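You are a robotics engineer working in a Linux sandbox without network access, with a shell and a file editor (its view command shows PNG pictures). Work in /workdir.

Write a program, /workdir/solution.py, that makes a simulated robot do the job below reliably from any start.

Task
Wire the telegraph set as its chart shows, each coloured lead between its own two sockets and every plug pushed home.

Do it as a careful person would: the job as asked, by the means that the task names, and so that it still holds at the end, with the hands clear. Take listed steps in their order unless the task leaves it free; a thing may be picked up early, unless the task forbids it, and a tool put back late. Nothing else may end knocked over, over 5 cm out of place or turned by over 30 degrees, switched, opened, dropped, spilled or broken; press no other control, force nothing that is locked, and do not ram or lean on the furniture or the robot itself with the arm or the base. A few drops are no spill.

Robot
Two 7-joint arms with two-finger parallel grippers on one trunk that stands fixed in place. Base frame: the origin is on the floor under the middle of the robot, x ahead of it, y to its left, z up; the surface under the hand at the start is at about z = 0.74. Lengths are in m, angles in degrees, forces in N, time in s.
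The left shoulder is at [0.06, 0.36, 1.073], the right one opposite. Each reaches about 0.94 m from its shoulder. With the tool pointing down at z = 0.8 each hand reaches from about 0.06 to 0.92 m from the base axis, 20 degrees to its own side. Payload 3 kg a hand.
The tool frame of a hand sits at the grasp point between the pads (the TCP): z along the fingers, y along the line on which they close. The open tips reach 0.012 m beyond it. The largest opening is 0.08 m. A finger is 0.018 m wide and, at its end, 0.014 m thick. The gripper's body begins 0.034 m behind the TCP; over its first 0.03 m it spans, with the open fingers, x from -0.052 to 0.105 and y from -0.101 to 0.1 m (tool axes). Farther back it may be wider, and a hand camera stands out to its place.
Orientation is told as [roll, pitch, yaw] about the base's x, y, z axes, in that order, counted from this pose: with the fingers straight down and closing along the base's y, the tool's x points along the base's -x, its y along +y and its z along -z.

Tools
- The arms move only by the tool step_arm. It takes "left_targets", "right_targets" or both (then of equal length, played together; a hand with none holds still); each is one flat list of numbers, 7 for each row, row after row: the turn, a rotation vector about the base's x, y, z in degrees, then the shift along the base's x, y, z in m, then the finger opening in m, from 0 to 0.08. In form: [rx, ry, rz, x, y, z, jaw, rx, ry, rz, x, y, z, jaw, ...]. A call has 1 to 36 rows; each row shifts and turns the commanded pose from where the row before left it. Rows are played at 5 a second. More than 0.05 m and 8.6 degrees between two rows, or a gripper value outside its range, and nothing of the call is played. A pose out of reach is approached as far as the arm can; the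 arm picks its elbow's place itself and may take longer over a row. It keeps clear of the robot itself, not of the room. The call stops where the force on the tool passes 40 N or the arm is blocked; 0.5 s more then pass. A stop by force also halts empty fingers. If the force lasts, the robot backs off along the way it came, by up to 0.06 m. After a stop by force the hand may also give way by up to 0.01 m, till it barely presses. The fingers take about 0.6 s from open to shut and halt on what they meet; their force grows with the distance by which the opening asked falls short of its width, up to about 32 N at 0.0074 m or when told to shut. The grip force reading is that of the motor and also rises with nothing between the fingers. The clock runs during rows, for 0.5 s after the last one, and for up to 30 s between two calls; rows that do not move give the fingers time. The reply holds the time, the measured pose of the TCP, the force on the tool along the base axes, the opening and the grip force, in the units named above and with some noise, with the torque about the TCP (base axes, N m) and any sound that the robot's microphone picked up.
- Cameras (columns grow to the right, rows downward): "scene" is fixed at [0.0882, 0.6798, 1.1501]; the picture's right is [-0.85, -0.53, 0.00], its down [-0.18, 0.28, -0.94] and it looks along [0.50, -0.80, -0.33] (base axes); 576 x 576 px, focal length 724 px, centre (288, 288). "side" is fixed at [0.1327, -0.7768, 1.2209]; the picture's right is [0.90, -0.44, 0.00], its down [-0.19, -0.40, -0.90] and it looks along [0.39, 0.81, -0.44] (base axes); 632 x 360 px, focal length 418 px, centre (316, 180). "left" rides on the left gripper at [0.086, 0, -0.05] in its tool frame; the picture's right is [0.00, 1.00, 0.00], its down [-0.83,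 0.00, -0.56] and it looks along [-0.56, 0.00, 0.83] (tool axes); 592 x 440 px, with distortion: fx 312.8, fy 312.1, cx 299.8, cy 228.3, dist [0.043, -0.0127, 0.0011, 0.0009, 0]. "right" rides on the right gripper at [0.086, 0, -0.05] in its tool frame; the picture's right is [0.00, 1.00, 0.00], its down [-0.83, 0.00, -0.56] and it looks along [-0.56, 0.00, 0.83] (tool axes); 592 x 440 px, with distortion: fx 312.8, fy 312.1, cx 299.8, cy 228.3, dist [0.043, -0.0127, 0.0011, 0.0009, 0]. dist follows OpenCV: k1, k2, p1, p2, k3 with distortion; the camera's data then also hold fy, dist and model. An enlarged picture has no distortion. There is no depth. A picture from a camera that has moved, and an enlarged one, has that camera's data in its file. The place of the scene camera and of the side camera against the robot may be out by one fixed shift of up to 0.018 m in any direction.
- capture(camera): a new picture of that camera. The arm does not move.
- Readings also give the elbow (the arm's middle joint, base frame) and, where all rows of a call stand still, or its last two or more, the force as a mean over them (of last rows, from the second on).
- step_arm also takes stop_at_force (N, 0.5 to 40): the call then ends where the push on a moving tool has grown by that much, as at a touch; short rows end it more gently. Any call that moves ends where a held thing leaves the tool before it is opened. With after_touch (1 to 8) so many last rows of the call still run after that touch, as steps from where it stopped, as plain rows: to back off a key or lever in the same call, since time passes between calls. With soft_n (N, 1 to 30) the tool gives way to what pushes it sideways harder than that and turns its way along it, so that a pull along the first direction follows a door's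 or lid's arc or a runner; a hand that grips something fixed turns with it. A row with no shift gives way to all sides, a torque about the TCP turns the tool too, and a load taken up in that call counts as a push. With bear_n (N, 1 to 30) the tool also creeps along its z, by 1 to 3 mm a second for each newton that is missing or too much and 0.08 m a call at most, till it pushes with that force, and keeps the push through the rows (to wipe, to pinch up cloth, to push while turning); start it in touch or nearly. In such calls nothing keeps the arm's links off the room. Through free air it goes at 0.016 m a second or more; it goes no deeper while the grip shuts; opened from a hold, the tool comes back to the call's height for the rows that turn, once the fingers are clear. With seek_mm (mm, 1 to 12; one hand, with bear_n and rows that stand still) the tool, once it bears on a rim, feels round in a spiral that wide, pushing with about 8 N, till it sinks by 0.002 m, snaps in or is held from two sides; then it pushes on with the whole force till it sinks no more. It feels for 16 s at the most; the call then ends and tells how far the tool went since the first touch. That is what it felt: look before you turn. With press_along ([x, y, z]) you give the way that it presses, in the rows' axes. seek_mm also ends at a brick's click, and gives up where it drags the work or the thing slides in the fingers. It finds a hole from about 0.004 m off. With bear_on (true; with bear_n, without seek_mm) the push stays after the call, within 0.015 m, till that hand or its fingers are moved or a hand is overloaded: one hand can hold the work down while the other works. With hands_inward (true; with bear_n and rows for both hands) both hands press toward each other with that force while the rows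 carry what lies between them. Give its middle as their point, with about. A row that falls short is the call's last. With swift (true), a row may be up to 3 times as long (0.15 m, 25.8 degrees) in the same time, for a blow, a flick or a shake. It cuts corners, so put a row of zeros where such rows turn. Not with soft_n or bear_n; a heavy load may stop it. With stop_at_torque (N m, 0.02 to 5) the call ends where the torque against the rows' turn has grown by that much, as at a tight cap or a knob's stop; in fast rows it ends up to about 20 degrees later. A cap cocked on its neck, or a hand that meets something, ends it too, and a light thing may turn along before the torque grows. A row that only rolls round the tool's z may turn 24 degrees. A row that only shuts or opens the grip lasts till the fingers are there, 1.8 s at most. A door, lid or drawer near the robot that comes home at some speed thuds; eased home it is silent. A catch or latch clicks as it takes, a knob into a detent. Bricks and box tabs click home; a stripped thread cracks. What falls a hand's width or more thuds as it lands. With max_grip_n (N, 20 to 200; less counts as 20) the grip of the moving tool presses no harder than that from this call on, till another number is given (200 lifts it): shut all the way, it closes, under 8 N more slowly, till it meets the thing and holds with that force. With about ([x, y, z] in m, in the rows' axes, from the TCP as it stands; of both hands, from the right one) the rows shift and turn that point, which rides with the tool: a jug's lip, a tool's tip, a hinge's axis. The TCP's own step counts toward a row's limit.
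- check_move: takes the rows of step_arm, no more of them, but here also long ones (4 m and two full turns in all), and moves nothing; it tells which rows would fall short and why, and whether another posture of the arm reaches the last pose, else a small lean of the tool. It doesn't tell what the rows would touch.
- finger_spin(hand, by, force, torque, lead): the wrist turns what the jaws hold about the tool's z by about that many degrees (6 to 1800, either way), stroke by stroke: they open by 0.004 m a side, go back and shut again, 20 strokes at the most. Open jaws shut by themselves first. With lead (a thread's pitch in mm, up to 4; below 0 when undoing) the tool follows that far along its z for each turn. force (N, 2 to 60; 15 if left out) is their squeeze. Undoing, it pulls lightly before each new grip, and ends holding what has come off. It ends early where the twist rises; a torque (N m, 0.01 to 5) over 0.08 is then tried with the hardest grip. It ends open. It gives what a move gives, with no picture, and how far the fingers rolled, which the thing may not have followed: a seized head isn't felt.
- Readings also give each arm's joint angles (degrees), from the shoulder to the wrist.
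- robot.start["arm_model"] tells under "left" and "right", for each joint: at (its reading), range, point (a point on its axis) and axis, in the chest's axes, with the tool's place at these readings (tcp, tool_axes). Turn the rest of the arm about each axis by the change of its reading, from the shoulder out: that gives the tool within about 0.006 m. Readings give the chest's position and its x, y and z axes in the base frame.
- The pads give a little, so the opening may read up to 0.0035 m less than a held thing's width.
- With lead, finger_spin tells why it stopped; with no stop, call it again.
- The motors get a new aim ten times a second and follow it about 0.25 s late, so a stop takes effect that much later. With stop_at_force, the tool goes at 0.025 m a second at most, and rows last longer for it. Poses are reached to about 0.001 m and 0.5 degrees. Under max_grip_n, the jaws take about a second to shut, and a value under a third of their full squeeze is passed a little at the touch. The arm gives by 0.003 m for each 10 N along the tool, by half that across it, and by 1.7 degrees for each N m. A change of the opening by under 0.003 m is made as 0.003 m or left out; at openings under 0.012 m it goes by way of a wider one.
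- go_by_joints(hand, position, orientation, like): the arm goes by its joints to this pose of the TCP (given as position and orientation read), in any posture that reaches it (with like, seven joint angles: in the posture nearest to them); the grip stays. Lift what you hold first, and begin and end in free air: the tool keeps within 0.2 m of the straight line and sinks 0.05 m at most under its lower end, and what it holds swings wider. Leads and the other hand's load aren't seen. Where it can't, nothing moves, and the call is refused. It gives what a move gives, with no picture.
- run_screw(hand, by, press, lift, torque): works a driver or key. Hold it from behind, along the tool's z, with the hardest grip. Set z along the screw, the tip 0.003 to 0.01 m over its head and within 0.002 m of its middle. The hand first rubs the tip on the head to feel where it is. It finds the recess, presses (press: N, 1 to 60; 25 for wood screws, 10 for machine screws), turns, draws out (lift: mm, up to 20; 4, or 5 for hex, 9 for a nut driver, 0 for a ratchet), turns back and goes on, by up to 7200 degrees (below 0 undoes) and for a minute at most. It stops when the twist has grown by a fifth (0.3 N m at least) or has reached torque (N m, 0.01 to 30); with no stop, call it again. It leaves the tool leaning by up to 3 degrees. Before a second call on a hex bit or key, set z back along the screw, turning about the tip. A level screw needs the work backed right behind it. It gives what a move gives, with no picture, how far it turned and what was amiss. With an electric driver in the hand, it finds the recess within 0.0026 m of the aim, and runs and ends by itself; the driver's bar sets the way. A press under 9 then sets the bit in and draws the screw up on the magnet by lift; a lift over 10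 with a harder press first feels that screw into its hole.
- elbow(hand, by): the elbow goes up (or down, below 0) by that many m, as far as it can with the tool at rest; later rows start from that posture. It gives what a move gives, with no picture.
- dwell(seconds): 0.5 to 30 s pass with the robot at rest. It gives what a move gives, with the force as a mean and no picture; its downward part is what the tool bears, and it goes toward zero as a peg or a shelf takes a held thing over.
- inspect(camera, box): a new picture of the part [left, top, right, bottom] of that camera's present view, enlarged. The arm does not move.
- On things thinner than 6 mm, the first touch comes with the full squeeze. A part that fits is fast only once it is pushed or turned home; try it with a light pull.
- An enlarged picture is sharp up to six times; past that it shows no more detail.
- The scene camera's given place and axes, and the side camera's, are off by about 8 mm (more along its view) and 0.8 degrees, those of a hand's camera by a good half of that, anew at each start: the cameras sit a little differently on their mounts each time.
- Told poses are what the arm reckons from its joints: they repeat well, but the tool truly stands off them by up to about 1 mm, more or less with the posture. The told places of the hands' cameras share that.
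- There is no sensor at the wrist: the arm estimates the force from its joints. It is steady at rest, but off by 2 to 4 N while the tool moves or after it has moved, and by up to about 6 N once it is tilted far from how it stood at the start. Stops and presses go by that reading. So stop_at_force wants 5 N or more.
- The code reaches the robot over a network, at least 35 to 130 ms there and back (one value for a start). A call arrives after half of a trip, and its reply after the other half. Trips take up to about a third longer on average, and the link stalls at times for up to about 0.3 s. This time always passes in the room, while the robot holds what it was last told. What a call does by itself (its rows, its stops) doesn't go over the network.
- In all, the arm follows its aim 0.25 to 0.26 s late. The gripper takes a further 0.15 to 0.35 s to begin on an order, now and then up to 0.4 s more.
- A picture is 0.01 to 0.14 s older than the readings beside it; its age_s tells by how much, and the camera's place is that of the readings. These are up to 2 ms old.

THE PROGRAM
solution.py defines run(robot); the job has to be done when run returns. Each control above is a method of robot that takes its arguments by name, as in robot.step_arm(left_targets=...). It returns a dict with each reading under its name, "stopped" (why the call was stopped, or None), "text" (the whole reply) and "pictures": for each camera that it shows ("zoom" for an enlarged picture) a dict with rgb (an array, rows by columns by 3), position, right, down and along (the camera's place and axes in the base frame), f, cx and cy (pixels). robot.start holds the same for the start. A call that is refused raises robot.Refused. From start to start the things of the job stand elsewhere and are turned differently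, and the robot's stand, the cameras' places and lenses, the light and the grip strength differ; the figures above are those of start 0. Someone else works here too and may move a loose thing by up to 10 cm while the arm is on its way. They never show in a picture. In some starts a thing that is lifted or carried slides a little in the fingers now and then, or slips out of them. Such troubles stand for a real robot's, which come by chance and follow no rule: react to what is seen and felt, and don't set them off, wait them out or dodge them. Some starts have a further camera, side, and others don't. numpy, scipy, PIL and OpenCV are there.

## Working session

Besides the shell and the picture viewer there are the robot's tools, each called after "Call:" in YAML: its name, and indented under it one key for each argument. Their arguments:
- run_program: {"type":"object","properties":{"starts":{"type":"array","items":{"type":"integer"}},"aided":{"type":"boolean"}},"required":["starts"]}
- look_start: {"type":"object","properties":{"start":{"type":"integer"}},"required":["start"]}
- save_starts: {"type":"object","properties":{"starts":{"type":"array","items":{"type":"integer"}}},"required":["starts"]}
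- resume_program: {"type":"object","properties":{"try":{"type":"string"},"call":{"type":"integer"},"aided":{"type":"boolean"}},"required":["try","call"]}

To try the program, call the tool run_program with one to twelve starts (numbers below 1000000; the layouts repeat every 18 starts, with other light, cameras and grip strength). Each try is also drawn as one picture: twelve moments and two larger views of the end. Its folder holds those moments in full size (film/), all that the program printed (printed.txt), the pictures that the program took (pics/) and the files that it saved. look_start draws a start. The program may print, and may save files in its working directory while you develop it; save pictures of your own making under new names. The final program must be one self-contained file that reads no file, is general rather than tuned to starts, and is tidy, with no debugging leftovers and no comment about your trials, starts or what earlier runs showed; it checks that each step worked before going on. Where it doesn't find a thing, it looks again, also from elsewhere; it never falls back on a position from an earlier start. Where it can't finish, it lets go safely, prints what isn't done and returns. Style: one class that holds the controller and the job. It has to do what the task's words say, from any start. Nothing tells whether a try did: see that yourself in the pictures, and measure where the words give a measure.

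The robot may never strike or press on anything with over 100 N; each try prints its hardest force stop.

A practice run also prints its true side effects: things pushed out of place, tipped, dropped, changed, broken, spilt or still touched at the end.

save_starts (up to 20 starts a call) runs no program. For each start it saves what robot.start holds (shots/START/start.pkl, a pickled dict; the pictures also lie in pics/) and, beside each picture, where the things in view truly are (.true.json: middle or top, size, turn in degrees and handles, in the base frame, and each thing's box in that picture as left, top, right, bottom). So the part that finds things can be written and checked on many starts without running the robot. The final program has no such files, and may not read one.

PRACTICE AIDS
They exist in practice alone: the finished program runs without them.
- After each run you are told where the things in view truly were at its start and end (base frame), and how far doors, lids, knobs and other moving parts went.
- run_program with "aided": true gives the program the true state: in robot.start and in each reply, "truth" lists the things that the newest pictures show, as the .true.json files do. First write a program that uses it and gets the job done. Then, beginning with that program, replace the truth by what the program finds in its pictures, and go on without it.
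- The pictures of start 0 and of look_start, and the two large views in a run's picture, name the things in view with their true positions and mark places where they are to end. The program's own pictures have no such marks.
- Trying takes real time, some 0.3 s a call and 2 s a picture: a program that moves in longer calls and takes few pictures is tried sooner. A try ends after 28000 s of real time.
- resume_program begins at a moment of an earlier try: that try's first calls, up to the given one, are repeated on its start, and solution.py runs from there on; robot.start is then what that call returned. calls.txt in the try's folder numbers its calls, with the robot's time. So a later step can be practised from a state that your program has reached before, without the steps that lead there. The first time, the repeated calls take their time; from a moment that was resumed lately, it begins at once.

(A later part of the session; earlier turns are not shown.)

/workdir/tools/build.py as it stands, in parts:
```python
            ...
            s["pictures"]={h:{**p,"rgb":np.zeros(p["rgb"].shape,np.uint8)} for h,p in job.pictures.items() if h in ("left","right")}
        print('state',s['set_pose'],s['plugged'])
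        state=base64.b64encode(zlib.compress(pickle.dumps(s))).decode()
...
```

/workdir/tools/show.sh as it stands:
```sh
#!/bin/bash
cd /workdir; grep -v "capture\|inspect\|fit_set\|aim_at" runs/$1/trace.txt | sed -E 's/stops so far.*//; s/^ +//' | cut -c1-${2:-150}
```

```bash
cd /workdir && sed -n 700,1020p src/c_class.py
```

```text
            self.lay_out(grip.hand, LEAD - ahead)

    # ------------------------------------------------------------------------------ plugging in

    def waiting_pose(self, socket, side=0):
        """A place above the table, in front of a socket or a hand's width to one side of it."""
        pose = Pose(self.at_set(-0.15, SOCKET_Y[socket] + 0.28 * side, 0), self.set_yaw, TILT)
        return self.at_height(pose, SAFE_HEIGHT)

    def lift_by_both_plugs(self):
        """Lifts the lead up and back, past the loops of wired leads, which slip off it and end up beneath it."""
        middle = np.clip(np.mean([self.pose(hand).place[1] for hand in SIDE]), -0.15, 0.15) - self.set_pose[1]
        lifted, turned = {}, {}
        for hand, side in SIDE.items():
            lifted[hand] = [shifted(self.pose(hand), 0.05 * UP - 0.03 * self.inward),
                            Pose(self.at_set(-0.25, middle + 0.215 * side, 0.22), self.set_yaw + 80.0 * side, TILT)]
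            turned[hand] = [Pose(self.at_set(-0.2, middle + 0.15 * side, 0.22), self.set_yaw, TILT)]
        self.draw(lifted)
        self.move(turned, step=0.025)

    def lift_by_one_plug(self, hand, socket):
        pose, goal = self.pose(hand), self.waiting_pose(socket)
        way = (goal.place - pose.place) * [1, 1, 0]
        clear = self.at_height(shifted(pose, way * 0.05 / max(np.linalg.norm(way), 0.05)), SAFE_HEIGHT)
        self.move({OTHER[hand]: [self.out_of_the_way(OTHER[hand])]})
        self.draw({hand: [shifted(pose, 0.02 * UP), clear, goal]})

    def held_plug(self, hand):
        """Front of the held plug's barrel and its pitch, in the hand's frame."""
        if not self.grips_within(hand, PLUG_WIDTHS):
            raise RuntimeError("the plug has slipped in the fingers")
        view = self.look_closely(hand, self.pose(hand).place - 0.008 * UP, 0.028)
        view.told_centre, view.told_axes = self.camera[hand]
        view.hand_turn = np.eye(3)
        view = remounted(view, self.mount[hand])
        front, pitch, match = fit_held_plug(view, self.table_chroma[hand], self.holding[hand])
        if match < 0.7 or not -36 < pitch < -3 or not 0.008 < front[0] < 0.028:
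            raise RuntimeError("the plug sits badly in the fingers")
        return front, pitch

    def aim_at(self, hand, socket):
        """Brings the plug before its socket and gives the socket's place as this hand's camera sees it."""
        other = OTHER[hand]
        aside = self.waiting_pose(socket, SIDE[other]) if other in self.holding else self.out_of_the_way(other)
        to_partner = SOCKET_Y[socket ^ 1] - SOCKET_Y[socket]
        first, second = (Pose(self.at_set(-0.07, SOCKET_Y[socket] + to_partner * share, 0.07), self.set_yaw, TILT)
                         for share in (0.5, -0.5))
        approach = {hand: [self.waiting_pose(socket), first], other: [aside, aside]}
        home = Pose(self.at_set(-0.01, SOCKET_Y[socket], 0.01), self.set_yaw, TILT)
        if not self.can_move({hand: [*approach[hand], home], other: [aside] * 3}):
            raise RuntimeError(f"the {hand} hand does not reach {SOCKET_NAMES[socket]}")
        for paths in (approach, {hand: [second]}):
            self.move(paths, step=0.025)
            set_pose, (rings,) = self.fit_set([self.look(hand)], 0.007, [0.002, 0.003, 0.002, 0.3, 0.1])
            if socket in rings:
                return socket_places(set_pose)[socket]
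        raise RuntimeError(f"{SOCKET_NAMES[socket]} is not to be seen")

    def inch(self, hand, distance, idle):
        """Shifts a plug in its socket, giving way to side loads that would jam it; idle is the reading without load."""
        load = self.readings[hand + "_ft_force"] - idle
        self.nudge(hand, distance * self.inward + 0.5 * ARM_GIVE * (load - load @ self.inward * self.inward))

    def push_home(self, hand, place, front):
        """Pushes the held plug into the socket at place, feeling for the hole if need be; tells if it is home."""
        idle = np.array(self.readings[hand + "_ft_force"])

        def gap():
            return (place - self.pose(hand).place - self.turn(hand).apply(front)) @ self.inward

        def push():
            return (idle - self.readings[hand + "_ft_force"]) @ self.inward

        if gap() > PIN - 0.003:
            self.move({hand: [shifted(self.pose(hand), (gap() - PIN + 0.006) * self.inward)]}, step=0.001, guard=9)
        if gap() > PIN - 0.0028:
            self.nudge(hand, bear_n=8, seek_mm=5, press_along=self.inward.tolist())
        for _ in range(16):
            if "snap" in self.readings["text"] or gap() < -0.003 or push() > (30 if gap() < 0.009 else 16):
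                break
            self.inch(hand, 0.0015, idle)
        home = "snap" in self.readings["text"] or gap() < 0.0005
        if home:
            self.nudge(hand, 0.001 * self.inward)
        self.nudge(hand, -ARM_GIVE * max(push() - 3, 0.0) * self.inward)
        return home and self.grips_within(hand, PLUG_WIDTHS)

    def insert(self, hand, socket):
        for _ in range(3):
            place = self.aim_at(hand, socket)
            front, pitch = self.held_plug(hand)
            level = Pose(place, self.set_yaw, np.clip(-pitch, 10.0, 31.0))
            tip = front + PIN * pitched(pitch)
            ready = shifted(level, -turn_of(level).apply(tip) - 0.004 * self.inward)
            approach = [shifted(ready, 0.05 * UP - 0.021 * self.inward), shifted(ready, -0.014 * self.inward), ready]
            there = self.move({hand: approach}, guard=10) and self.move({hand: [ready]}, guard=10)
            home = there and self.push_home(hand, place, front)
            back = shifted(self.pose(hand), -0.03 * self.inward)
            stuck = not home and not self.move({hand: [back]}, step=0.002, guard=13) and there
            if home or stuck:
                self.plugged.add(socket)
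                return self.release(hand)
            self.rise([hand])
        raise RuntimeError(f"the plug does not go into {SOCKET_NAMES[socket]}")

    def wire(self, lead):
        """Lifts a lead by its loose plugs and pushes them home, first the one that is the easier to reach."""
        sockets = self.sockets_for(lead.colour)
        for end in lead.ends:
            self.pick_plug(lead.colour, end.grip)
        jobs = [(end.grip.hand, socket) for end, socket in zip(lead.ends, sockets)]
        if lead.half_wired:
            self.lift_by_one_plug(*jobs[0])
        else:
            self.lift_by_both_plugs()
        self.uppermost, self.failed_grips = lead.colour, []
        for hand, socket in sorted(jobs, key=lambda job: -SIDE[job[0]] * self.at_set(0, SOCKET_Y[job[1]], 0)[1]):
            self.insert(hand, socket)

    def take_plugged(self, socket, gap=0.0):
        """Grips a plug that stands in its socket, so far from home; gives the hand."""
        hand = self.hands_for(socket)[0]
        pose = Pose(self.at_set(-gap - BARREL / 2 - GRIP_BEHIND, SOCKET_Y[socket], 0.007), self.set_yaw, TILT)
        above = shifted(pose, 0.05 * turn_of(pose).apply(UP) - 0.01 * self.inward)
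        self.opening[hand] = OPENING
        self.move({hand: [self.at_height(above, SAFE_HEIGHT)], OTHER[hand]: [self.out_of_the_way(OTHER[hand])]})
        if self.move({hand: [above, pose]}, guard=10) and self.move({hand: [pose]}, guard=10):
            self.set_fingers(hand, 0.0)
            if self.grips_within(hand, PLUG_WIDTHS):
                return hand
        self.release(hand)
        raise RuntimeError(f"the plug in {SOCKET_NAMES[socket]} cannot be gripped")

    def unplug(self, socket):
        """Starts a half-wired lead afresh: draws its plug out again and lays the lead out."""
        self.tight.add(socket)
        hand = self.take_plugged(socket)
        idle = np.array(self.readings[hand + "_ft_force"])
        for _ in range(11):
            self.inch(hand, -0.0015, idle)
        if (self.readings[hand + "_ft_force"] - idle) @ self.inward > 9 or not self.grips_within(hand, PLUG_WIDTHS):
            self.release(hand)
            raise RuntimeError(f"the plug does not come out of {SOCKET_NAMES[socket]}")
        self.tight.remove(socket)
        self.plugged.remove(socket)
        self.holding[hand], self.picked_at[hand] = self.wanted[socket], self.waiting_pose(socket)
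        out = shifted(self.pose(hand), -0.015 * self.inward)
        self.move({hand: [out, shifted(out, 0.05 * UP - 0.02 * self.inward)]}, guard=15)
        self.lay_out(hand)

    def push_again(self, socket, gap):
        hand = self.take_plugged(socket, gap)
        place = self.at_set(0, SOCKET_Y[socket], 0)
        self.push_home(hand, place, self.turn(hand).inv().apply(place - gap * self.inward - self.pose(hand).place))
        self.release(hand)

    def plug_gaps(self):
        """Looks down on the sockets; gives for each plug that shows how far it stands from its place."""
        targets = {hand: self.at_set(-0.015, 0.14 * side, 0) for hand, side in SIDE.items()}
        self.look_down_on(targets, 0.27, self.set_yaw, 80.0)
        gaps = {}
        for (hand, target), sockets in zip(targets.items(), (range(4), range(4, 8))):
            close = self.map_table([self.look_closely(hand, target, 0.15)], target - [0.12, 0.16, 0], (0.24, 0.32))
            for socket in sockets:
                home = self.at_set(-BARREL / 2, SOCKET_Y[socket], 0)
                plug = fit_plug(close, self.wanted[socket], home - 0.003 * self.inward)
                if plug.match > 0.6 and abs(wrap(plug.yaw - self.set_yaw)) < 15:
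                    gaps[socket] = (home - plug.place) @ self.inward
        return gaps

    def check_plugs(self):
        """Gives the plugs that stand out of the row, each with its gap, and notes the sockets that are empty."""
        gaps = self.plug_gaps()
        if len(gaps) < 5:
            self.set_pose = self.search_for_set()
            gaps = self.plug_gaps()
        if len(gaps) < 5:
            raise RuntimeError("too few plugs show to check them")
        slope, offset, *_ = theilslopes(list(gaps.values()), SOCKET_Y[list(gaps)], method="joint")
        self.set_pose = self.set_pose + [*(-offset * self.inward), np.degrees(slope), 0.0]
        if len(gaps) < 8:
            for view in self.view_set():
                self.plugged -= set(find_rings(view, self.set_pose, set(range(8)) - set(gaps), 0.007))
        gaps = {socket: gap - offset - slope * SOCKET_Y[socket] for socket, gap in gaps.items()}
        return {socket: gap for socket, gap in gaps.items() if gap > 0.0016}

    # ------------------------------------------------------------------------------ the job

    def exposure(self, lead, other):
        """How many of a lead's loose plugs the other lead would be likely to cover once it is wired."""
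        ys = SOCKET_Y[np.equal(self.wanted, other.colour)]
        depth, half_width = (CABLE - np.ptp(ys)) / 2 + 0.06, np.ptp(ys) / 2 + 0.015
        arc = np.linspace(0, np.pi, 30)
        loop = np.column_stack([-depth * np.sin(arc) ** 0.5, ys.mean() + half_width * np.cos(arc), 0 * arc])
        gaps = [np.linalg.norm((set_points(self.set_pose, loop) - end.path[0])[:, :2], axis=1) for end in lead.ends]
        return np.exp(-(np.min(gaps, axis=1) / 0.05) ** 2).sum()

    def is_ready(self, lead):
        """Whether a lead can be lifted by its plugs as it lies, without getting entangled."""
        grips = [end.grip for end in lead.ends]
        if not all(grips) or lead.trapped or self.catches[lead.colour]:
            return False
        if lead.half_wired:
            return True
        free = lead.colour == self.uppermost or not (lead.covered or any(end.in_loop for end in lead.ends))
        return free and np.linalg.norm(grips[0].pose.place - grips[1].pose.place) > 0.36

    def urgency(self, lead, leads):
        """Sort key of the leads: those that must come early go first, then those with the least in their way."""
        ready, uppermost, moves = self.is_ready(lead), lead.colour == self.uppermost, self.rearranged[lead.colour]
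        early = 15 * lead.half_wired + 9 * (uppermost and ready)
        if not self.plugged and moves < 3:
            early += 40 * lead.trapped + 7 * any(end.cramped for end in lead.ends)
        covered = 0 if uppermost else len(lead.covered)
        trouble = sum(end.grip.cost if end.grip else 1.5 for end in lead.ends) + 2 * (not ready)
        harm = sum(self.exposure(other, lead) - self.exposure(lead, other) for other in leads if other is not lead)
        return 10 * covered + trouble + harm + 3 * max(0, moves - 3) - early

    def find_leads(self):
        """Surveys the table, from other places too if a plug does not show; gives the leads in their order."""
        surveys = []
        for shift in ((0, 0, 0), (0.08, 0, 0.04), (-0.06, 0, 0.08)):
            leads = self.survey(shift)
            missing = len(self.free_sockets()) - sum(end.plug is not None for lead in leads for end in lead.ends)
            surveys.append((missing, self.table, leads))
            if not missing:
                break
        _, self.table, leads = min(surveys, key=lambda survey: survey[0])
        if not leads:
            raise RuntimeError("the remaining leads are not to be seen")
        return sorted(leads, key=lambda lead: self.urgency(lead, leads))

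    def next_lead(self):
        """Takes one step on one lead."""
        lead = self.find_leads()[0]
        if self.is_ready(lead):
            return self.wire(lead)
        self.rearranged[lead.colour] += 1
        for socket in set(self.sockets_with(lead.colour)) - self.tight:
            return self.unplug(socket)
        return self.free_from_set(lead) if lead.trapped else self.relay(lead)

    def step(self):
        """Does the next thing that needs doing; tells whether the job is done."""
        if self.edge is None:
            self.calibrate()
        if not self.wanted:
            self.find_chart()
        if self.free_sockets():
            self.check_set()
        if self.free_sockets():
            self.next_lead()
            return False
        proud = self.check_plugs()
        for socket, gap in proud.items():
            self.push_again(socket, gap)
        return not proud and not self.free_sockets()

    def hoist(self, hand):
        """Lifts a lead just before the table's edge, on which an end that hangs over it would catch."""
        place = self.pose(hand).place
        back = Pose(np.array([self.edge + 0.025, place[1], place[2]]), 0.0, TILT)
        paths = {hand: [back, self.at_height(back, LEAD + 0.04)]}
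        self.move({OTHER[hand]: [self.out_of_the_way(OTHER[hand])]})
        if self.can_move(paths):
            self.move(paths, guard=15)

    def stow(self):
        """After a setback, lays down what the hands hold so that it can be taken again."""
        lost = [hand for hand in self.holding if self.readings[hand + "_opening"] < CABLE_WIDTHS[0]]
        for hand in lost:
            self.release(hand)
        if not self.carrying():
            return
        self.rise(self.carrying())
        if len(self.holding) == 1:
            (hand, colour), = self.holding.items()
            if self.sockets_with(colour):
                return self.put_plug_down(hand)
            if lost:
                self.hoist(hand)
            self.lay_out(hand)

    def let_go(self):
        """Lowers whatever the hands still hold right where they are, opens them and lifts them clear."""
        for hand in self.carrying():
            self.move({hand: [self.at_height(self.pose(hand), 0.02)]}, guard=8)
        self.holding = {}
        for hand in SIDE:
            if abs(self.readings[hand + "_opening"] - OPENING) > 0.004:
                self.set_fingers(hand, OPENING)
        self.opening = dict.fromkeys(SIDE, OPENING)
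        self.rise(SIDE)

    def attempt(self, action):
        try:
            return action()
        except (RuntimeError, ValueError, IndexError, cv2.error, self.robot.Refused) as trouble:
            print(f"setback: {trouble}")
            return None

    def run(self):
        for _ in range(MOST_STEPS):
            done = self.attempt(self.step)
            for tidying in (self.stow, self.put_back, self.let_go):
                self.attempt(tidying)
            if done:
                break
        self.attempt(self.park)
        if done:
            print("all four leads are wired as the chart shows, and every plug is home")
        elif self.free_sockets():
            print("not done; sockets without a plug:", [SOCKET_NAMES[socket] for socket in self.free_sockets()])
        else:
            print("not done; not every plug was seen to be home")


def run(robot):
    Wiring(robot).run()
```

```bash
cd /workdir && cat tmp/x_fault.py && tools/tr.sh 035_start106 380 470 | cut -c1-220 | head -90; python3 tools/build.py full 035_start106:411
```

```text
def experiment(job, rec):
    import zlib
    rng = np.random.default_rng(zlib.crc32(rec.start["pictures"]["left"]["rgb"].tobytes()))
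    kinds = ["both", "hang", "second", "near", "first"]
    plan = {k: int(rng.integers(0, 4 if k != "hang" else 2)) for k in rng.choice(kinds, 2, replace=False, p=[.2, .25, .15, .25, .15])}
    _print("faults", {str(k): v for k, v in plan.items()})
    count = Counter()
    def drop(kind, hand):
        count[kind] += 1
        if plan.get(kind) == count[kind] - 1:
            note("FAULT", kind, hand)
            job.set_fingers(hand, 0.02); job.set_fingers(hand, 0.0)
            raise RuntimeError("the lead has slipped out of the fingers")
    draw, aim_at = job.draw, job.aim_at
    def new_draw(paths):
        draw(paths)
        if len(paths) == 2: drop("both", str(rng.choice(list(paths))))
        elif job.height(next(iter(paths))) > 0.4: drop("hang", next(iter(paths)))
    def new_aim(hand, socket):
        if len(job.holding) == 1: drop("second", hand)
        place = aim_at(hand, socket)
        drop("near" if len(job.holding) == 1 else "first", hand)
        return place
    job.draw, job.aim_at = new_draw, new_aim
    job.run()
#386 > insert (right, 7)
#406 > insert (left, 5)
#409 FAULT near left
#411 PRINT setback: the lead has slipped out of the fingers
#424 < survey (<blue [[0.59 0.067] 6 m0.81 L455 NOGRIP loop]>)
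#424 > unplug (<blue 
   #430 STOP 710.1 {'': 15} r [0.6242, -0.1628, 0.7806] [-0.3, -11.6, -1.7] F[-7.7, 1.5, 2.1] o0.013 
#431 < course ([0.5602 -0.1916 1.2588], -1.7, 11.6) ([0.5052 0.2804 0.7788], 90, 11.6) cost [0.21, 0.22, 0.23] 510
   #433 STOP 712.5 {'': 11} r [0.624, -0.1627, 0.7813] [-0.3, -11.0, -2.0] F[0.0, 1.2, 0.1] o0.013 
   #434 STOP 713.9 r [0.528, -0.1644, 0.7991] [0.1, -12.2, -0.7] F[0.9, 0.7, -1.5] o0.0 held thing left the tool
#434 PRINT setback: the lead has slipped out of the fingers
#452 < survey (<blue [[0.589 0.072] 2 NOGRIP loop] [[0.565 -0.156] -9 m0.78 NOGRIP]>)
#452 > relay (<blue 
#452 > rake (3, [[0.565 -0.156] -9 
   #456 STOP 747.0 {'': 8} r [0.5482, -0.1612, 0.7904] [-0.2, -14.8, -11.9] F[-0.5, 1.4, 1.5] o0.0 
state [ 0.6807  0.0568  0.7726 -0.8243 -0.0206] {0, 1, 2, 3, 4, 6, 7}
```

Call:
resume_program:
  try: "035_start106"
  call: 411
  aided: true

```text
start 106: the program ran to its end; ended at 692 s after 10 calls; force stops 0; side effects: none; picture: runs/037_start106/film.png
truly, at the start (base frame, m): red lead middle [0.605, 0.075, 0.743]; red plug middle [0.586, 0.312, 0.747], turned 5.0 degrees; red plug middle [0.625, -0.162, 0.747], turned -175.0 degrees; yellow lead middle [0.506, -0.098, 0.743]; yellow plug middle [0.477, 0.139, 0.747], turned 12.0 degrees; yellow plug middle [0.527, -0.335, 0.747], turned -175.0 degrees; blue lead middle [0.538, -0.008, 0.743]; blue plug middle [0.546, 0.23, 0.747], turned -4.0 degrees; blue plug middle [0.565, -0.241, 0.747], turned -161.0 degrees; green lead middle [0.486, 0.17, 0.743]; green plug middle [0.5, 0.407, 0.747], turned -4.0 degrees; green plug middle [0.471, -0.068, 0.747], turned 176.0 degrees; knurled nut middle [0.505, 0.47, 0.747], turned -90.0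 degrees; swivel mirror middle [0.594, 0.515, 0.784], turned -75.0 degrees; black eyepiece middle [0.65, 0.515, 0.77], turned -90.0 degrees; brass column middle [0.5, 0.555, 0.757], turned -90.0 degrees
truly, at the end (base frame, m): red lead middle [0.551, 0.176, 0.752]; red plug middle [0.672, 0.151, 0.774], turned -91.0 degrees; red plug middle [0.674, 0.223, 0.774], turned -91.0 degrees; yellow lead middle [0.55, -0.002, 0.755]; yellow plug middle [0.667, -0.109, 0.774], turned -90.0 degrees; yellow plug middle [0.671, 0.093, 0.774], turned -92.0 degrees; blue lead middle [0.52, -0.08, 0.751]; blue plug middle [0.666, -0.167, 0.774], turned -91.0 degrees; blue plug middle [0.592, 0.07, 0.748], turned -78.0 degrees; green lead middle [0.561, 0.159, 0.758]; green plug middle [0.675, 0.281, 0.774], turned -91.0 degrees; green plug middle [0.669, 0.021, 0.774], turned -91.0 degrees; knurled nut middle [0.505, 0.47, 0.747], turned -90.0 degrees; swivel mirror middle [0.594, 0.515, 0.784], turned -75.0 degrees; brass column middle [0.5, 0.555, 0.757], turned -90.0 degrees; new wheel middle [0.63, -0.435, 0.772], turned -90.0 degrees
Traceback (most recent call last):
  File "solution.py", line 1536, in run
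    else: job.run()
          ~~~~~~~^^
  File "solution.py", line 1433, in run
    done = self.attempt(self.step)
  File "solution.py", line 1426, in attempt
    return action()
  File "solution.py", line 1530, in snap_step
    return step()
  File "solution.py", line 1381, in step
    self.next_lead()
    ~~~~~~~~~~~~~~^^
  File "solution.py", line 1368, in next_lead
    for socket in set(self.sockets_with(lead.colour)) - self.tight:
                                                        ^^^^^^^^^^
AttributeError: 'Wiring' object has no attribute 'tight'. Did you mean: 'height'?

steps:
```

```bash
cd /workdir && sed -i "s/        print('state',s\['set_pose'\],s\['plugged'\])/        s.setdefault('tight',set()); print('state',s['set_pose'],s['plugged'])/" tools/build.py && python3 tools/build.py full 035_start106:411
```

```text
state [ 0.6807  0.0568  0.7726 -0.8243 -0.0206] {0, 1, 2, 3, 4, 6, 7}
```

Call:
resume_program:
  try: "035_start106"
  call: 411
  aided: true

```text
start 106: the program ran to its end; ended at 1012 s after 234 calls; force stops 0; side effects: none; picture: runs/038_start106/film.png
truly, at the start (base frame, m): red lead middle [0.605, 0.075, 0.743]; red plug middle [0.586, 0.312, 0.747], turned 5.0 degrees; red plug middle [0.625, -0.162, 0.747], turned -175.0 degrees; yellow lead middle [0.506, -0.098, 0.743]; yellow plug middle [0.477, 0.139, 0.747], turned 12.0 degrees; yellow plug middle [0.527, -0.335, 0.747], turned -175.0 degrees; blue lead middle [0.538, -0.008, 0.743]; blue plug middle [0.546, 0.23, 0.747], turned -4.0 degrees; blue plug middle [0.565, -0.241, 0.747], turned -161.0 degrees; green lead middle [0.486, 0.17, 0.743]; green plug middle [0.5, 0.407, 0.747], turned -4.0 degrees; green plug middle [0.471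, -0.068, 0.747], turned 176.0 degrees; knurled nut middle [0.505, 0.47, 0.747], turned -90.0 degrees; swivel mirror middle [0.594, 0.515, 0.784], turned -75.0 degrees; black eyepiece middle [0.65, 0.515, 0.77], turned -90.0 degrees; brass column middle [0.5, 0.555, 0.757], turned -90.0 degrees
truly, at the end (base frame, m): red lead middle [0.439, 0.057, 0.746]; red plug middle [0.568, 0.041, 0.774], turned -73.0 degrees; red plug middle [0.548, 0.111, 0.774], turned -74.0 degrees; yellow lead middle [0.508, -0.158, 0.761]; yellow plug middle [0.642, -0.208, 0.774], turned -73.0 degrees; yellow plug middle [0.585, -0.014, 0.774], turned -74.0 degrees; blue lead middle [0.662, -0.286, 0.766]; blue plug middle [0.658, -0.264, 0.774], turned -74.0 degrees; blue plug middle [0.818, -0.409, 0.749], turned -138.0 degrees; green lead middle [0.461, 0.015, 0.757]; green plug middle [0.532, 0.166, 0.774], turned -73.0 degrees; green plug middle [0.604, -0.084, 0.774], turned -74.0 degrees; telegraph set middle [0.666, -0.028, 0.813], turned -74.0 degrees; new wheel middle [0.63, -0.435, 0.772], turned -90.0 degrees; wheel stand middle [0.67, -0.435, 0.756], turned -90.0 degrees; thumb nut middle [0.655, -0.564, 0.82], turned -90.0 degrees
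setback: the plug does not come out of SOUNDER 2
setback: the blue lead is caught
setback: the left arm fell short
setback: the left arm fell short
setback: the left arm fell short
setback: the left arm fell short
setback: the left arm fell short
setback: the right arm fell short
setback: the right arm fell short
setback: the right arm fell short
setback: the right arm fell short
setback: the right arm fell short
setback: the right arm fell short
setback: the right arm fell short
setback: the right arm fell short
setback: the right arm fell short
setback: the right arm fell short
setback: the right arm fell short
setback: the right arm fell short
setback: the right arm fell short
steps: unplug relay rake relay rake relay rake relay rake relay pick put_plug_down relay put_plug_down relay rake
```

```bash
cd /workdir && tools/show.sh 038_start106 200 | head -120
```

```text
== step at 0
> check_set ()
#1 t677.2  l [0.5519, 0.2177, 0.9665] [0.1, -10.7, -1.0] F[1.4, -1.1, -2.0] o0.026 r [0.5449, -0.1022, 0.9673] [0.0, -10.6, -1.1] F[-0.3, 0.5, 0.1] o0.026 
#5 t679.6  l [0.5497, 0.2389, 1.0381] [0.2, 18.0, 0.1] F[1.6, 1.6, -2.8] o0.0021 r [0.55, -0.1813, 1.0388] [0.1, 17.8, 0.1] F[-2.3, 1.1, -1.8] o0.0018 
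#8 t682.1  l [0.4205, 0.4004, 0.9987] [-0.3, 0.0, 0.2] F[1.6, -0.9, -0.3] o0.026 r [0.4191, -0.3994, 0.9987] [-0.1, 0.2, 0.2] F[0.9, 1.9, -0.1] o0.0257 
#9 go_by_joints {'hand': 'left', 'position': [0.42, 0.4, 0.9987532868510661], 'orientation': [0.0, 0.0, 0.0], 'like': [0.0, -28.0, 0.0, 158.0, 0.0, 50.0, 0.0]}
#10 go_by_joints {'hand': 'right', 'position': [0.42, -0.4, 0.9987532868510661], 'orientation': [0.0, 0.0, 0.0], 'like': [0.0, -28.0, 0.0, 158.0, 0.0, 50.0, 0.0]}
< survey (<blue cov  [[0.59  0.067] 5 m0.83 L455 NOGRIP loop]>) 1.2s
> unplug (7)
#11 t695.9  l [0.3606, 0.5996, 1.0185] [0.0, -0.1, -0.1] F[0.8, 0.3, -1.5] o0.026 r [0.6384, -0.1661, 0.9191] [-0.3, -12.4, -0.7] F[0.5, 0.1, -0.6] o0.0257 
#12 t702.2 {'stop_at_force': 10} r [0.6589, -0.1679, 0.7803] [0.1, -12.1, -0.9] F[0.1, 1.3, 0.3] o0.0257 
#13 t703.0 {'stop_at_force': 10} r [0.6588, -0.1663, 0.7794] [-0.3, -11.7, -0.8] F[0.8, 0.2, 0.7] o0.0257 
#14 t704.3  r [0.6585, -0.1672, 0.7791] [-0.3, -11.6, -0.9] F[0.1, -1.3, 1.0] o0.013 
#15 t705.3  r [0.6585, -0.1673, 0.7791] [-0.3, -11.6, -0.9] F[3.1, -0.3, 1.0] o0.013 
#16 t706.2  r [0.6585, -0.1672, 0.7791] [-0.2, -11.7, -1.0] F[9.4, -0.5, 0.9] o0.013 
#17 t707.2  r [0.6584, -0.1672, 0.7791] [-0.2, -11.8, -1.0] F[13.3, 0.0, 1.0] o0.013 
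#18 t708.1  r [0.6568, -0.1672, 0.7794] [-0.2, -11.8, -1.0] F[12.9, -0.5, 0.4] o0.013 
#19 t709.1  r [0.6559, -0.1669, 0.7796] [-0.2, -12.0, -1.0] F[14.4, -1.3, 0.0] o0.013 
#20 t710.0  r [0.655, -0.1668, 0.7802] [-0.2, -12.0, -1.0] F[15.1, -1.5, -0.6] o0.013 
#21 t711.0  r [0.6549, -0.1668, 0.7802] [-0.1, -12.1, -1.0] F[16.7, -1.7, -0.5] o0.013 
#22 t711.9  r [0.6525, -0.1665, 0.7802] [-0.1, -12.2, -1.0] F[16.0, -1.1, -0.8] o0.013 
#23 t712.9  r [0.6505, -0.1664, 0.7804] [-0.2, -12.2, -1.0] F[15.1, -1.2, -1.2] o0.013 
#24 t713.8  r [0.6504, -0.1664, 0.7803] [-0.1, -12.3, -1.0] F[17.8, -0.6, -1.3] o0.013 
#25 t714.8  r [0.6483, -0.166, 0.7805] [0.1, -12.5, -0.8] F[17.4, -0.5, -1.2] o0.013 
#26 t716.5  r [0.6484, -0.166, 0.7806] [0.1, -12.6, -0.9] F[1.2, 0.1, -1.1] o0.026 
#27 t718.1  r [0.6314, -0.1653, 0.9155] [-0.2, -11.7, -0.8] F[-0.4, 1.0, -0.8] o0.026 
! unplug RuntimeError('the plug does not come out of SOUNDER 2')
PRINT setback: the plug does not come out of SOUNDER 2
#28 t719.0  l [0.3604, 0.5995, 1.0188] [-0.3, 0.2, -0.1] F[1.0, -0.5, -1.6] o0.026 r [0.6306, -0.1647, 0.9184] [-0.2, -11.7, -0.8] F[-0.2, 0.8, -0.4] o0.026 
== step at 28
> check_set ()
#29 t722.5  l [0.5518, 0.2204, 0.9655] [0.1, -10.8, -0.8] F[0.4, -0.1, 0.7] o0.026 r [0.5459, -0.101, 0.9666] [0.3, -11.1, -0.6] F[1.4, -0.2, -1.2] o0.026 
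#33 t724.9  l [0.5445, 0.2386, 1.0395] [0.3, 18.1, 0.1] F[-2.3, 1.4, -1.3] o0.0021 r [0.5432, -0.1812, 1.0404] [-0.1, 18.5, -0.1] F[-1.4, 2.1, -2.2] o0.0018 
#36 t728.2  l [0.4198, 0.4, 0.999] [-0.4, 0.1, -0.2] F[2.2, 1.2, -0.7] o0.026 r [0.4207, -0.4007, 0.9994] [0.0, 0.1, -0.2] F[-1.2, 0.7, -0.1] o0.0257 
< survey (<blue cov  [[0.591 0.07 ] 10 m0.97 L460 NOGRIP loop]>) 1.0s
> relay (<blue cov  [[0.591 0.07 ] 10 m0.97 L460 NOGRIP loop]>)
> rake (3, [[0.591 0.07 ] 10 m0.97 L460 NOGRIP loop])
#38 t732.1  l [0.6035, 0.0596, 0.9185] [0.0, -15.3, -0.8] F[1.2, -0.8, 0.8] o0.0 
#39 t734.0  l [0.6037, 0.0572, 0.7992] [0.1, -15.2, -1.3] F[2.0, 0.3, 0.8] o0.0 
#40 t736.6 {'stop_at_force': 8} l [0.6042, 0.058, 0.768] [-0.3, -14.8, -1.2] F[0.2, -1.2, -0.2] o0.0 stopped in row 10 (left hand): the force on the tool changed by as much as was asked; the commanded
#41 t737.3  l [0.6026, 0.0578, 0.7688] [0.5, -14.8, -1.4] F[0.7, -0.5, 0.1] o0.0 
< touch_down False 0.0s
#42 t739.0  l [0.5896, 0.0587, 0.9167] [-0.3, -14.8, -1.2] F[1.2, 0.3, 0.2] o0.0 
< rake True 0.0s
#43 t740.4  l [0.5897, 0.0588, 0.9167] [-0.3, -14.8, -1.2] F[1.3, 0.2, 0.0] o0.026 
#44 t742.1  l [0.5897, 0.0588, 0.9187] [-0.3, -14.8, -1.2] F[1.2, 0.3, -0.7] o0.026 r [0.4194, -0.4008, 0.9991] [0.0, 0.1, -0.2] F[0.8, 1.4, 0.1] o0.0257 
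== step at 44
> check_set ()
#45 t745.2  l [0.5465, 0.2208, 0.9663] [0.4, -10.9, -1.3] F[0.5, -0.3, 0.4] o0.026 r [0.539, -0.0989, 0.9668] [-0.1, -10.5, -1.3] F[0.1, 1.1, -1.2] o0.0257 
#49 t746.7  l [0.5432, 0.2393, 1.0377] [-0.1, 18.2, -0.1] F[0.6, 1.1, -1.1] o0.0021 r [0.5432, -0.1808, 1.04] [0.4, 17.6, 0.2] F[-2.2, 2.6, -1.0] o0.0018 
#52 t749.9  l [0.4201, 0.4011, 0.9997] [0.1, 0.0, 0.0] F[1.3, -0.2, 0.7] o0.026 r [0.4195, -0.4001, 0.9979] [-0.4, 0.4, 0.0] F[-0.5, 2.0, -0.8] o0.0257 
< survey (<blue cov  [[0.591 0.07 ] 8 m0.96 L460 NOGRIP loop]>) 1.1s
> relay (<blue cov  [[0.591 0.07 ] 8 m0.96 L460 NOGRIP loop]>)
> rake (3, [[0.591 0.07 ] 8 m0.96 L460 NOGRIP loop])
#54 t753.3  l [0.5437, 0.0323, 0.9178] [-0.1, -14.9, -0.9] F[1.5, -1.1, -0.9] o0.0 
#55 t754.5  l [0.5442, 0.0331, 0.7989] [0.3, -15.2, -1.5] F[-0.4, 0.0, 2.2] o0.0 
#56 t757.0 {'stop_at_force': 8} l [0.5443, 0.0339, 0.7594] [-0.4, -15.2, -1.3] F[1.2, -0.6, 2.9] o0.0 
#57 t759.5 {'stop_at_force': 6} l [0.544, 0.0337, 0.7541] [-0.1, -14.8, -1.4] F[0.1, -0.6, 2.9] o0.0 stopped in row 10 (left hand): the force on the tool changed by as much as was asked; the commanded
#58 t760.2  l [0.5439, 0.0335, 0.7542] [0.3, -15.2, -1.0] F[0.5, 0.1, 2.4] o0.0 
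< touch_down True 0.0s
#59 t762.4 {'stop_at_force': 15} l [0.5041, 0.0341, 0.7546] [-0.2, -14.9, -0.8] F[2.9, 0.1, 0.0] o0.0 
#60 t763.3  l [0.5114, 0.0341, 0.7846] [0.2, -15.2, -1.0] F[0.8, -0.2, 0.5] o0.0 
#61 t764.9  l [0.4988, 0.0344, 0.9176] [-0.2, -14.9, -0.9] F[1.3, -0.8, 0.5] o0.0 
< rake True 0.0s
#62 t766.2  l [0.4989, 0.0343, 0.917] [-0.2, -14.9, -0.9] F[1.4, -1.0, 0.9] o0.026 
#63 t767.2  l [0.4987, 0.0342, 0.9185] [0.2, -15.3, -1.0] F[1.0, -0.6, 0.7] o0.026 r [0.4194, -0.4, 0.998] [-0.4, 0.4, 0.0] F[-0.2, -0.3, 0.3] o0.0257 
== step at 63
> check_set ()
#64 t770.3  l [0.5459, 0.22, 0.9665] [0.0, -10.8, -1.3] F[0.9, 0.6, 0.5] o0.026 r [0.5379, -0.1009, 0.9659] [0.6, -10.6, -1.4] F[-0.4, 1.5, 0.4] o0.0257 
#68 t772.6  l [0.5431, 0.2408, 1.0382] [-0.3, 18.3, -0.1] F[-0.1, 1.2, -1.9] o0.0021 r [0.5432, -0.1785, 1.0396] [0.0, 17.8, 0.0] F[-1.4, 2.5, -1.2] o0.0013 
#71 t775.8  l [0.4211, 0.4002, 0.9994] [0.2, 0.3, 0.3] F[1.2, -0.5, -1.2] o0.026 r [0.4207, -0.401, 0.9995] [-0.1, 0.2, -0.1] F[-0.3, 1.9, 1.1] o0.0265 
< survey (<blue cov  [[0.578 0.07 ] 0 m0.73 L460 NOGRIP loop]>) 1.1s
> relay (<blue cov  [[0.578 0.07 ] 0 m0.73 L460 NOGRIP loop]>)
> rake (3, [[0.578 0.07 ] 0 m0.73 L460 NOGRIP loop])
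#73 t779.8  l [0.5368, 0.0452, 0.9188] [-0.1, -15.3, -1.2] F[2.3, -1.0, 0.3] o0.0 
#74 t781.9  l [0.5378, 0.0447, 0.7981] [0.1, -15.1, -1.2] F[2.5, -0.8, 0.9] o0.0 
#75 t784.4 {'stop_at_force': 8} l [0.5357, 0.0443, 0.7594] [0.1, -15.1, -1.3] F[3.0, -0.7, 1.2] o0.0 
#76 t787.1 {'stop_at_force': 6} l [0.5373, 0.0448, 0.7541] [-0.2, -14.7, -1.1] F[1.3, -1.6, 0.4] o0.0 stopped in row 11 (left hand): the force on the tool changed by as much as was asked; the commande
#77 t787.9  l [0.5365, 0.0445, 0.754] [0.1, -15.0, -1.4] F[0.5, -1.8, 0.8] o0.0 
< touch_down True 0.0s
#78 t790.0 {'stop_at_force': 15} l [0.497, 0.0451, 0.7548] [0.1, -15.1, -1.4] F[3.1, 0.6, -0.7] o0.0 
#79 t790.8  l [0.505, 0.0451, 0.7847] [0.1, -15.0, -1.3] F[1.0, -1.1, 0.4] o0.0 
#80 t792.3  l [0.4919, 0.0461, 0.9169] [0.1, -15.0, -1.3] F[0.6, -1.4, -1.3] o0.0 
< rake True 0.0s
#81 t793.5  l [0.4912, 0.0455, 0.9167] [0.1, -15.0, -1.3] F[1.1, -1.3, -0.6] o0.026 
#82 t795.2  l [0.4911, 0.0455, 0.9182] [0.1, -15.0, -1.3] F[1.5, -1.6, -0.8] o0.026 r [0.4195, -0.4008, 0.9994] [-0.1, 0.2, -0.1] F[-0.6, 1.2, 0.7] o0.0265 
== step at 82
> check_set ()
#83 t798.3  l [0.5463, 0.2212, 0.9662] [-0.4, -10.8, -1.4] F[-0.4, -0.3, -0.6] o0.026 r [0.5391, -0.1004, 0.9667] [0.1, -10.9, -1.1] F[-0.3, 2.1, -0.2] o0.0265 
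#87 t800.6  l [0.5443, 0.2404, 1.0382] [0.1, 18.2, 0.0] F[1.0, 0.8, -2.7] o0.0021 r [0.5427, -0.1798, 1.0389] [0.1, 18.1, -0.1] F[-1.7, 2.3, -1.2] o0.0026 
#90 t803.2  l [0.4194, 0.3999, 0.9989] [0.1, -0.1, -0.2] F[1.1, -0.3, -0.7] o0.026 r [0.4197, -0.4005, 0.9994] [-0.3, 0.0, -0.2] F[0.0, 2.5, -0.3] o0.0257 
< survey (<blue cov  [[0.575 0.074] noplug L475 NOGRIP loop]>) 1.1s
#92 t806.9  l [0.6247, 0.2387, 1.08] [-0.1, 18.0, 0.1] F[0.1, 1.8, -2.9] o0.0021 r [0.6228, -0.1818, 1.0798] [0.2, 18.3, 0.3] F[-1.3, 2.5, -2.3] o0.0013 
#95 t810.3  l [0.4203, 0.4005, 0.998] [-0.1, 0.2, -0.1] F[0.5, -0.3, -1.1] o0.026 r [0.4214, -0.3999, 0.9985] [0.0, -0.2, -0.3] F[-1.5, 2.1, -0.3] o0.0265 
< survey (<blue cov  [[0.576 0.074] noplug L475 NOGRIP loop]>) 1.0s
#97 t813.6  l [0.4827, 0.2399, 1.1182] [0.2, 18.1, 0.3] F[0.1, 2.4, -1.6] o0.0021 r [0.4811, -0.1804, 1.1201] [-0.1, 18.1, 0.1] F[-1.2, 2.5, -1.5] o0.0029 
#100 t816.1  l [0.4198, 0.3999, 0.9983] [-0.3, -0.1, -0.1] F[1.3, -0.5, 1.1] o0.026 r [0.4201, -0.4001, 0.9984] [0.6, 0.1, 0.3] F[-0.6, 2.4, -0.6] o0.026 
< survey (<blue cov  [[0.573 0.076] noplug L475 NOGRIP loop]>) 1.1s
> relay (<blue cov  [[0.575 0.074] noplug L475 NOGRIP loop]>)
> rake (3, [[0.575 0.074] noplug L475 NOGRIP loop])
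#102 t819.3  l [0.5289, 0.0503, 0.9186] [0.3, -15.1, -1.1] F[0.9, 1.1, 0.7] o0.0 
#103 t820.6  l [0.5293, 0.0516, 0.7986] [-0.2, -14.8, -1.5] F[1.7, -0.1, -0.2] o0.0 
#104 t823.1 {'stop_at_force': 8} l [0.5292, 0.0503, 0.7594] [0.0, -15.0, -1.1] F[1.5, 1.3, 1.7] o0.0 
#105 t825.8 {'stop_at_force': 6} l [0.5289, 0.0503, 0.7541] [0.1, -15.0, -1.1] F[2.0, -0.4, 1.4] o0.0 stopped in row 11 (left hand): the force on the tool changed by as much as was asked; the commande
#106 t826.6  l [0.5295, 0.0511, 0.7541] [0.1, -15.0, -1.1] F[1.1, -1.6, 1.5] o0.0 
< touch_down True 0.0s
#107 t828.9 {'stop_at_force': 15} l [0.4892, 0.052, 0.7546] [0.1, -15.0, -1.1] F[3.4, 0.3, -1.2] o0.0 
#108 t829.6  l [0.4974, 0.0528, 0.7844] [0.1, -15.0, -1.0] F[2.0, -0.6, -1.7] o0.0 
#109 t831.2  l [0.4836, 0.0529, 0.9167] [-0.5, -14.8, -1.0] F[1.0, -1.7, -1.0] o0.0 
< rake True 0.0s
#110 t832.5  l [0.4844, 0.052, 0.9169] [-0.4, -14.8, -1.0] F[0.7, -0.7, -0.7] o0.026 
#111 t833.5  l [0.4837, 0.0517, 0.9185] [-0.1, -15.2, -1.1] F[1.7, -0.9, -0.9] o0.026 r [0.4203, -0.4001, 0.9987] [0.4, 0.2, 0.3] F[-0.1, 1.1, -0.4] o0.026 
== step at 111
> check_set ()
#112 t836.6  l [0.5469, 0.2216, 0.9661] [0.2, -10.9, -1.6] F[0.4, -0.7, -0.1] o0.026 r [0.5381, -0.0983, 0.9672] [-0.5, -10.9, -1.3] F[0.0, 0.3, -0.7] o0.026 
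#116 t838.9  l [0.5434, 0.2394, 1.0385] [0.0, 18.1, 0.3] F[1.5, 1.8, -1.6] o0.0021 r [0.5429, -0.1817, 1.0398] [0.2, 18.1, 0.1] F[-0.6, 2.9, -1.2] o0.0018 
#119 t842.2  l [0.4208, 0.3999, 0.9993] [0.1, 0.2, 0.0] F[0.1, 1.0, 0.3] o0.026 r [0.42, -0.3999, 0.9988] [-0.1, 0.0, 0.0] F[-0.9, 2.5, -0.7] o0.0257 
< survey (<blue cov  [[0.537 0.072] -2 m0.79 L455 NOGRIP loop]>) 1.2s
> relay (<blue cov  [[0.537 0.072] -2 m0.79 L455 NOGRIP loop]>)
> pick (3, (0.3856, left, ([0.4971 0.072  0.7458], 10.91, 12)), (0.0008, 0.0075))
```

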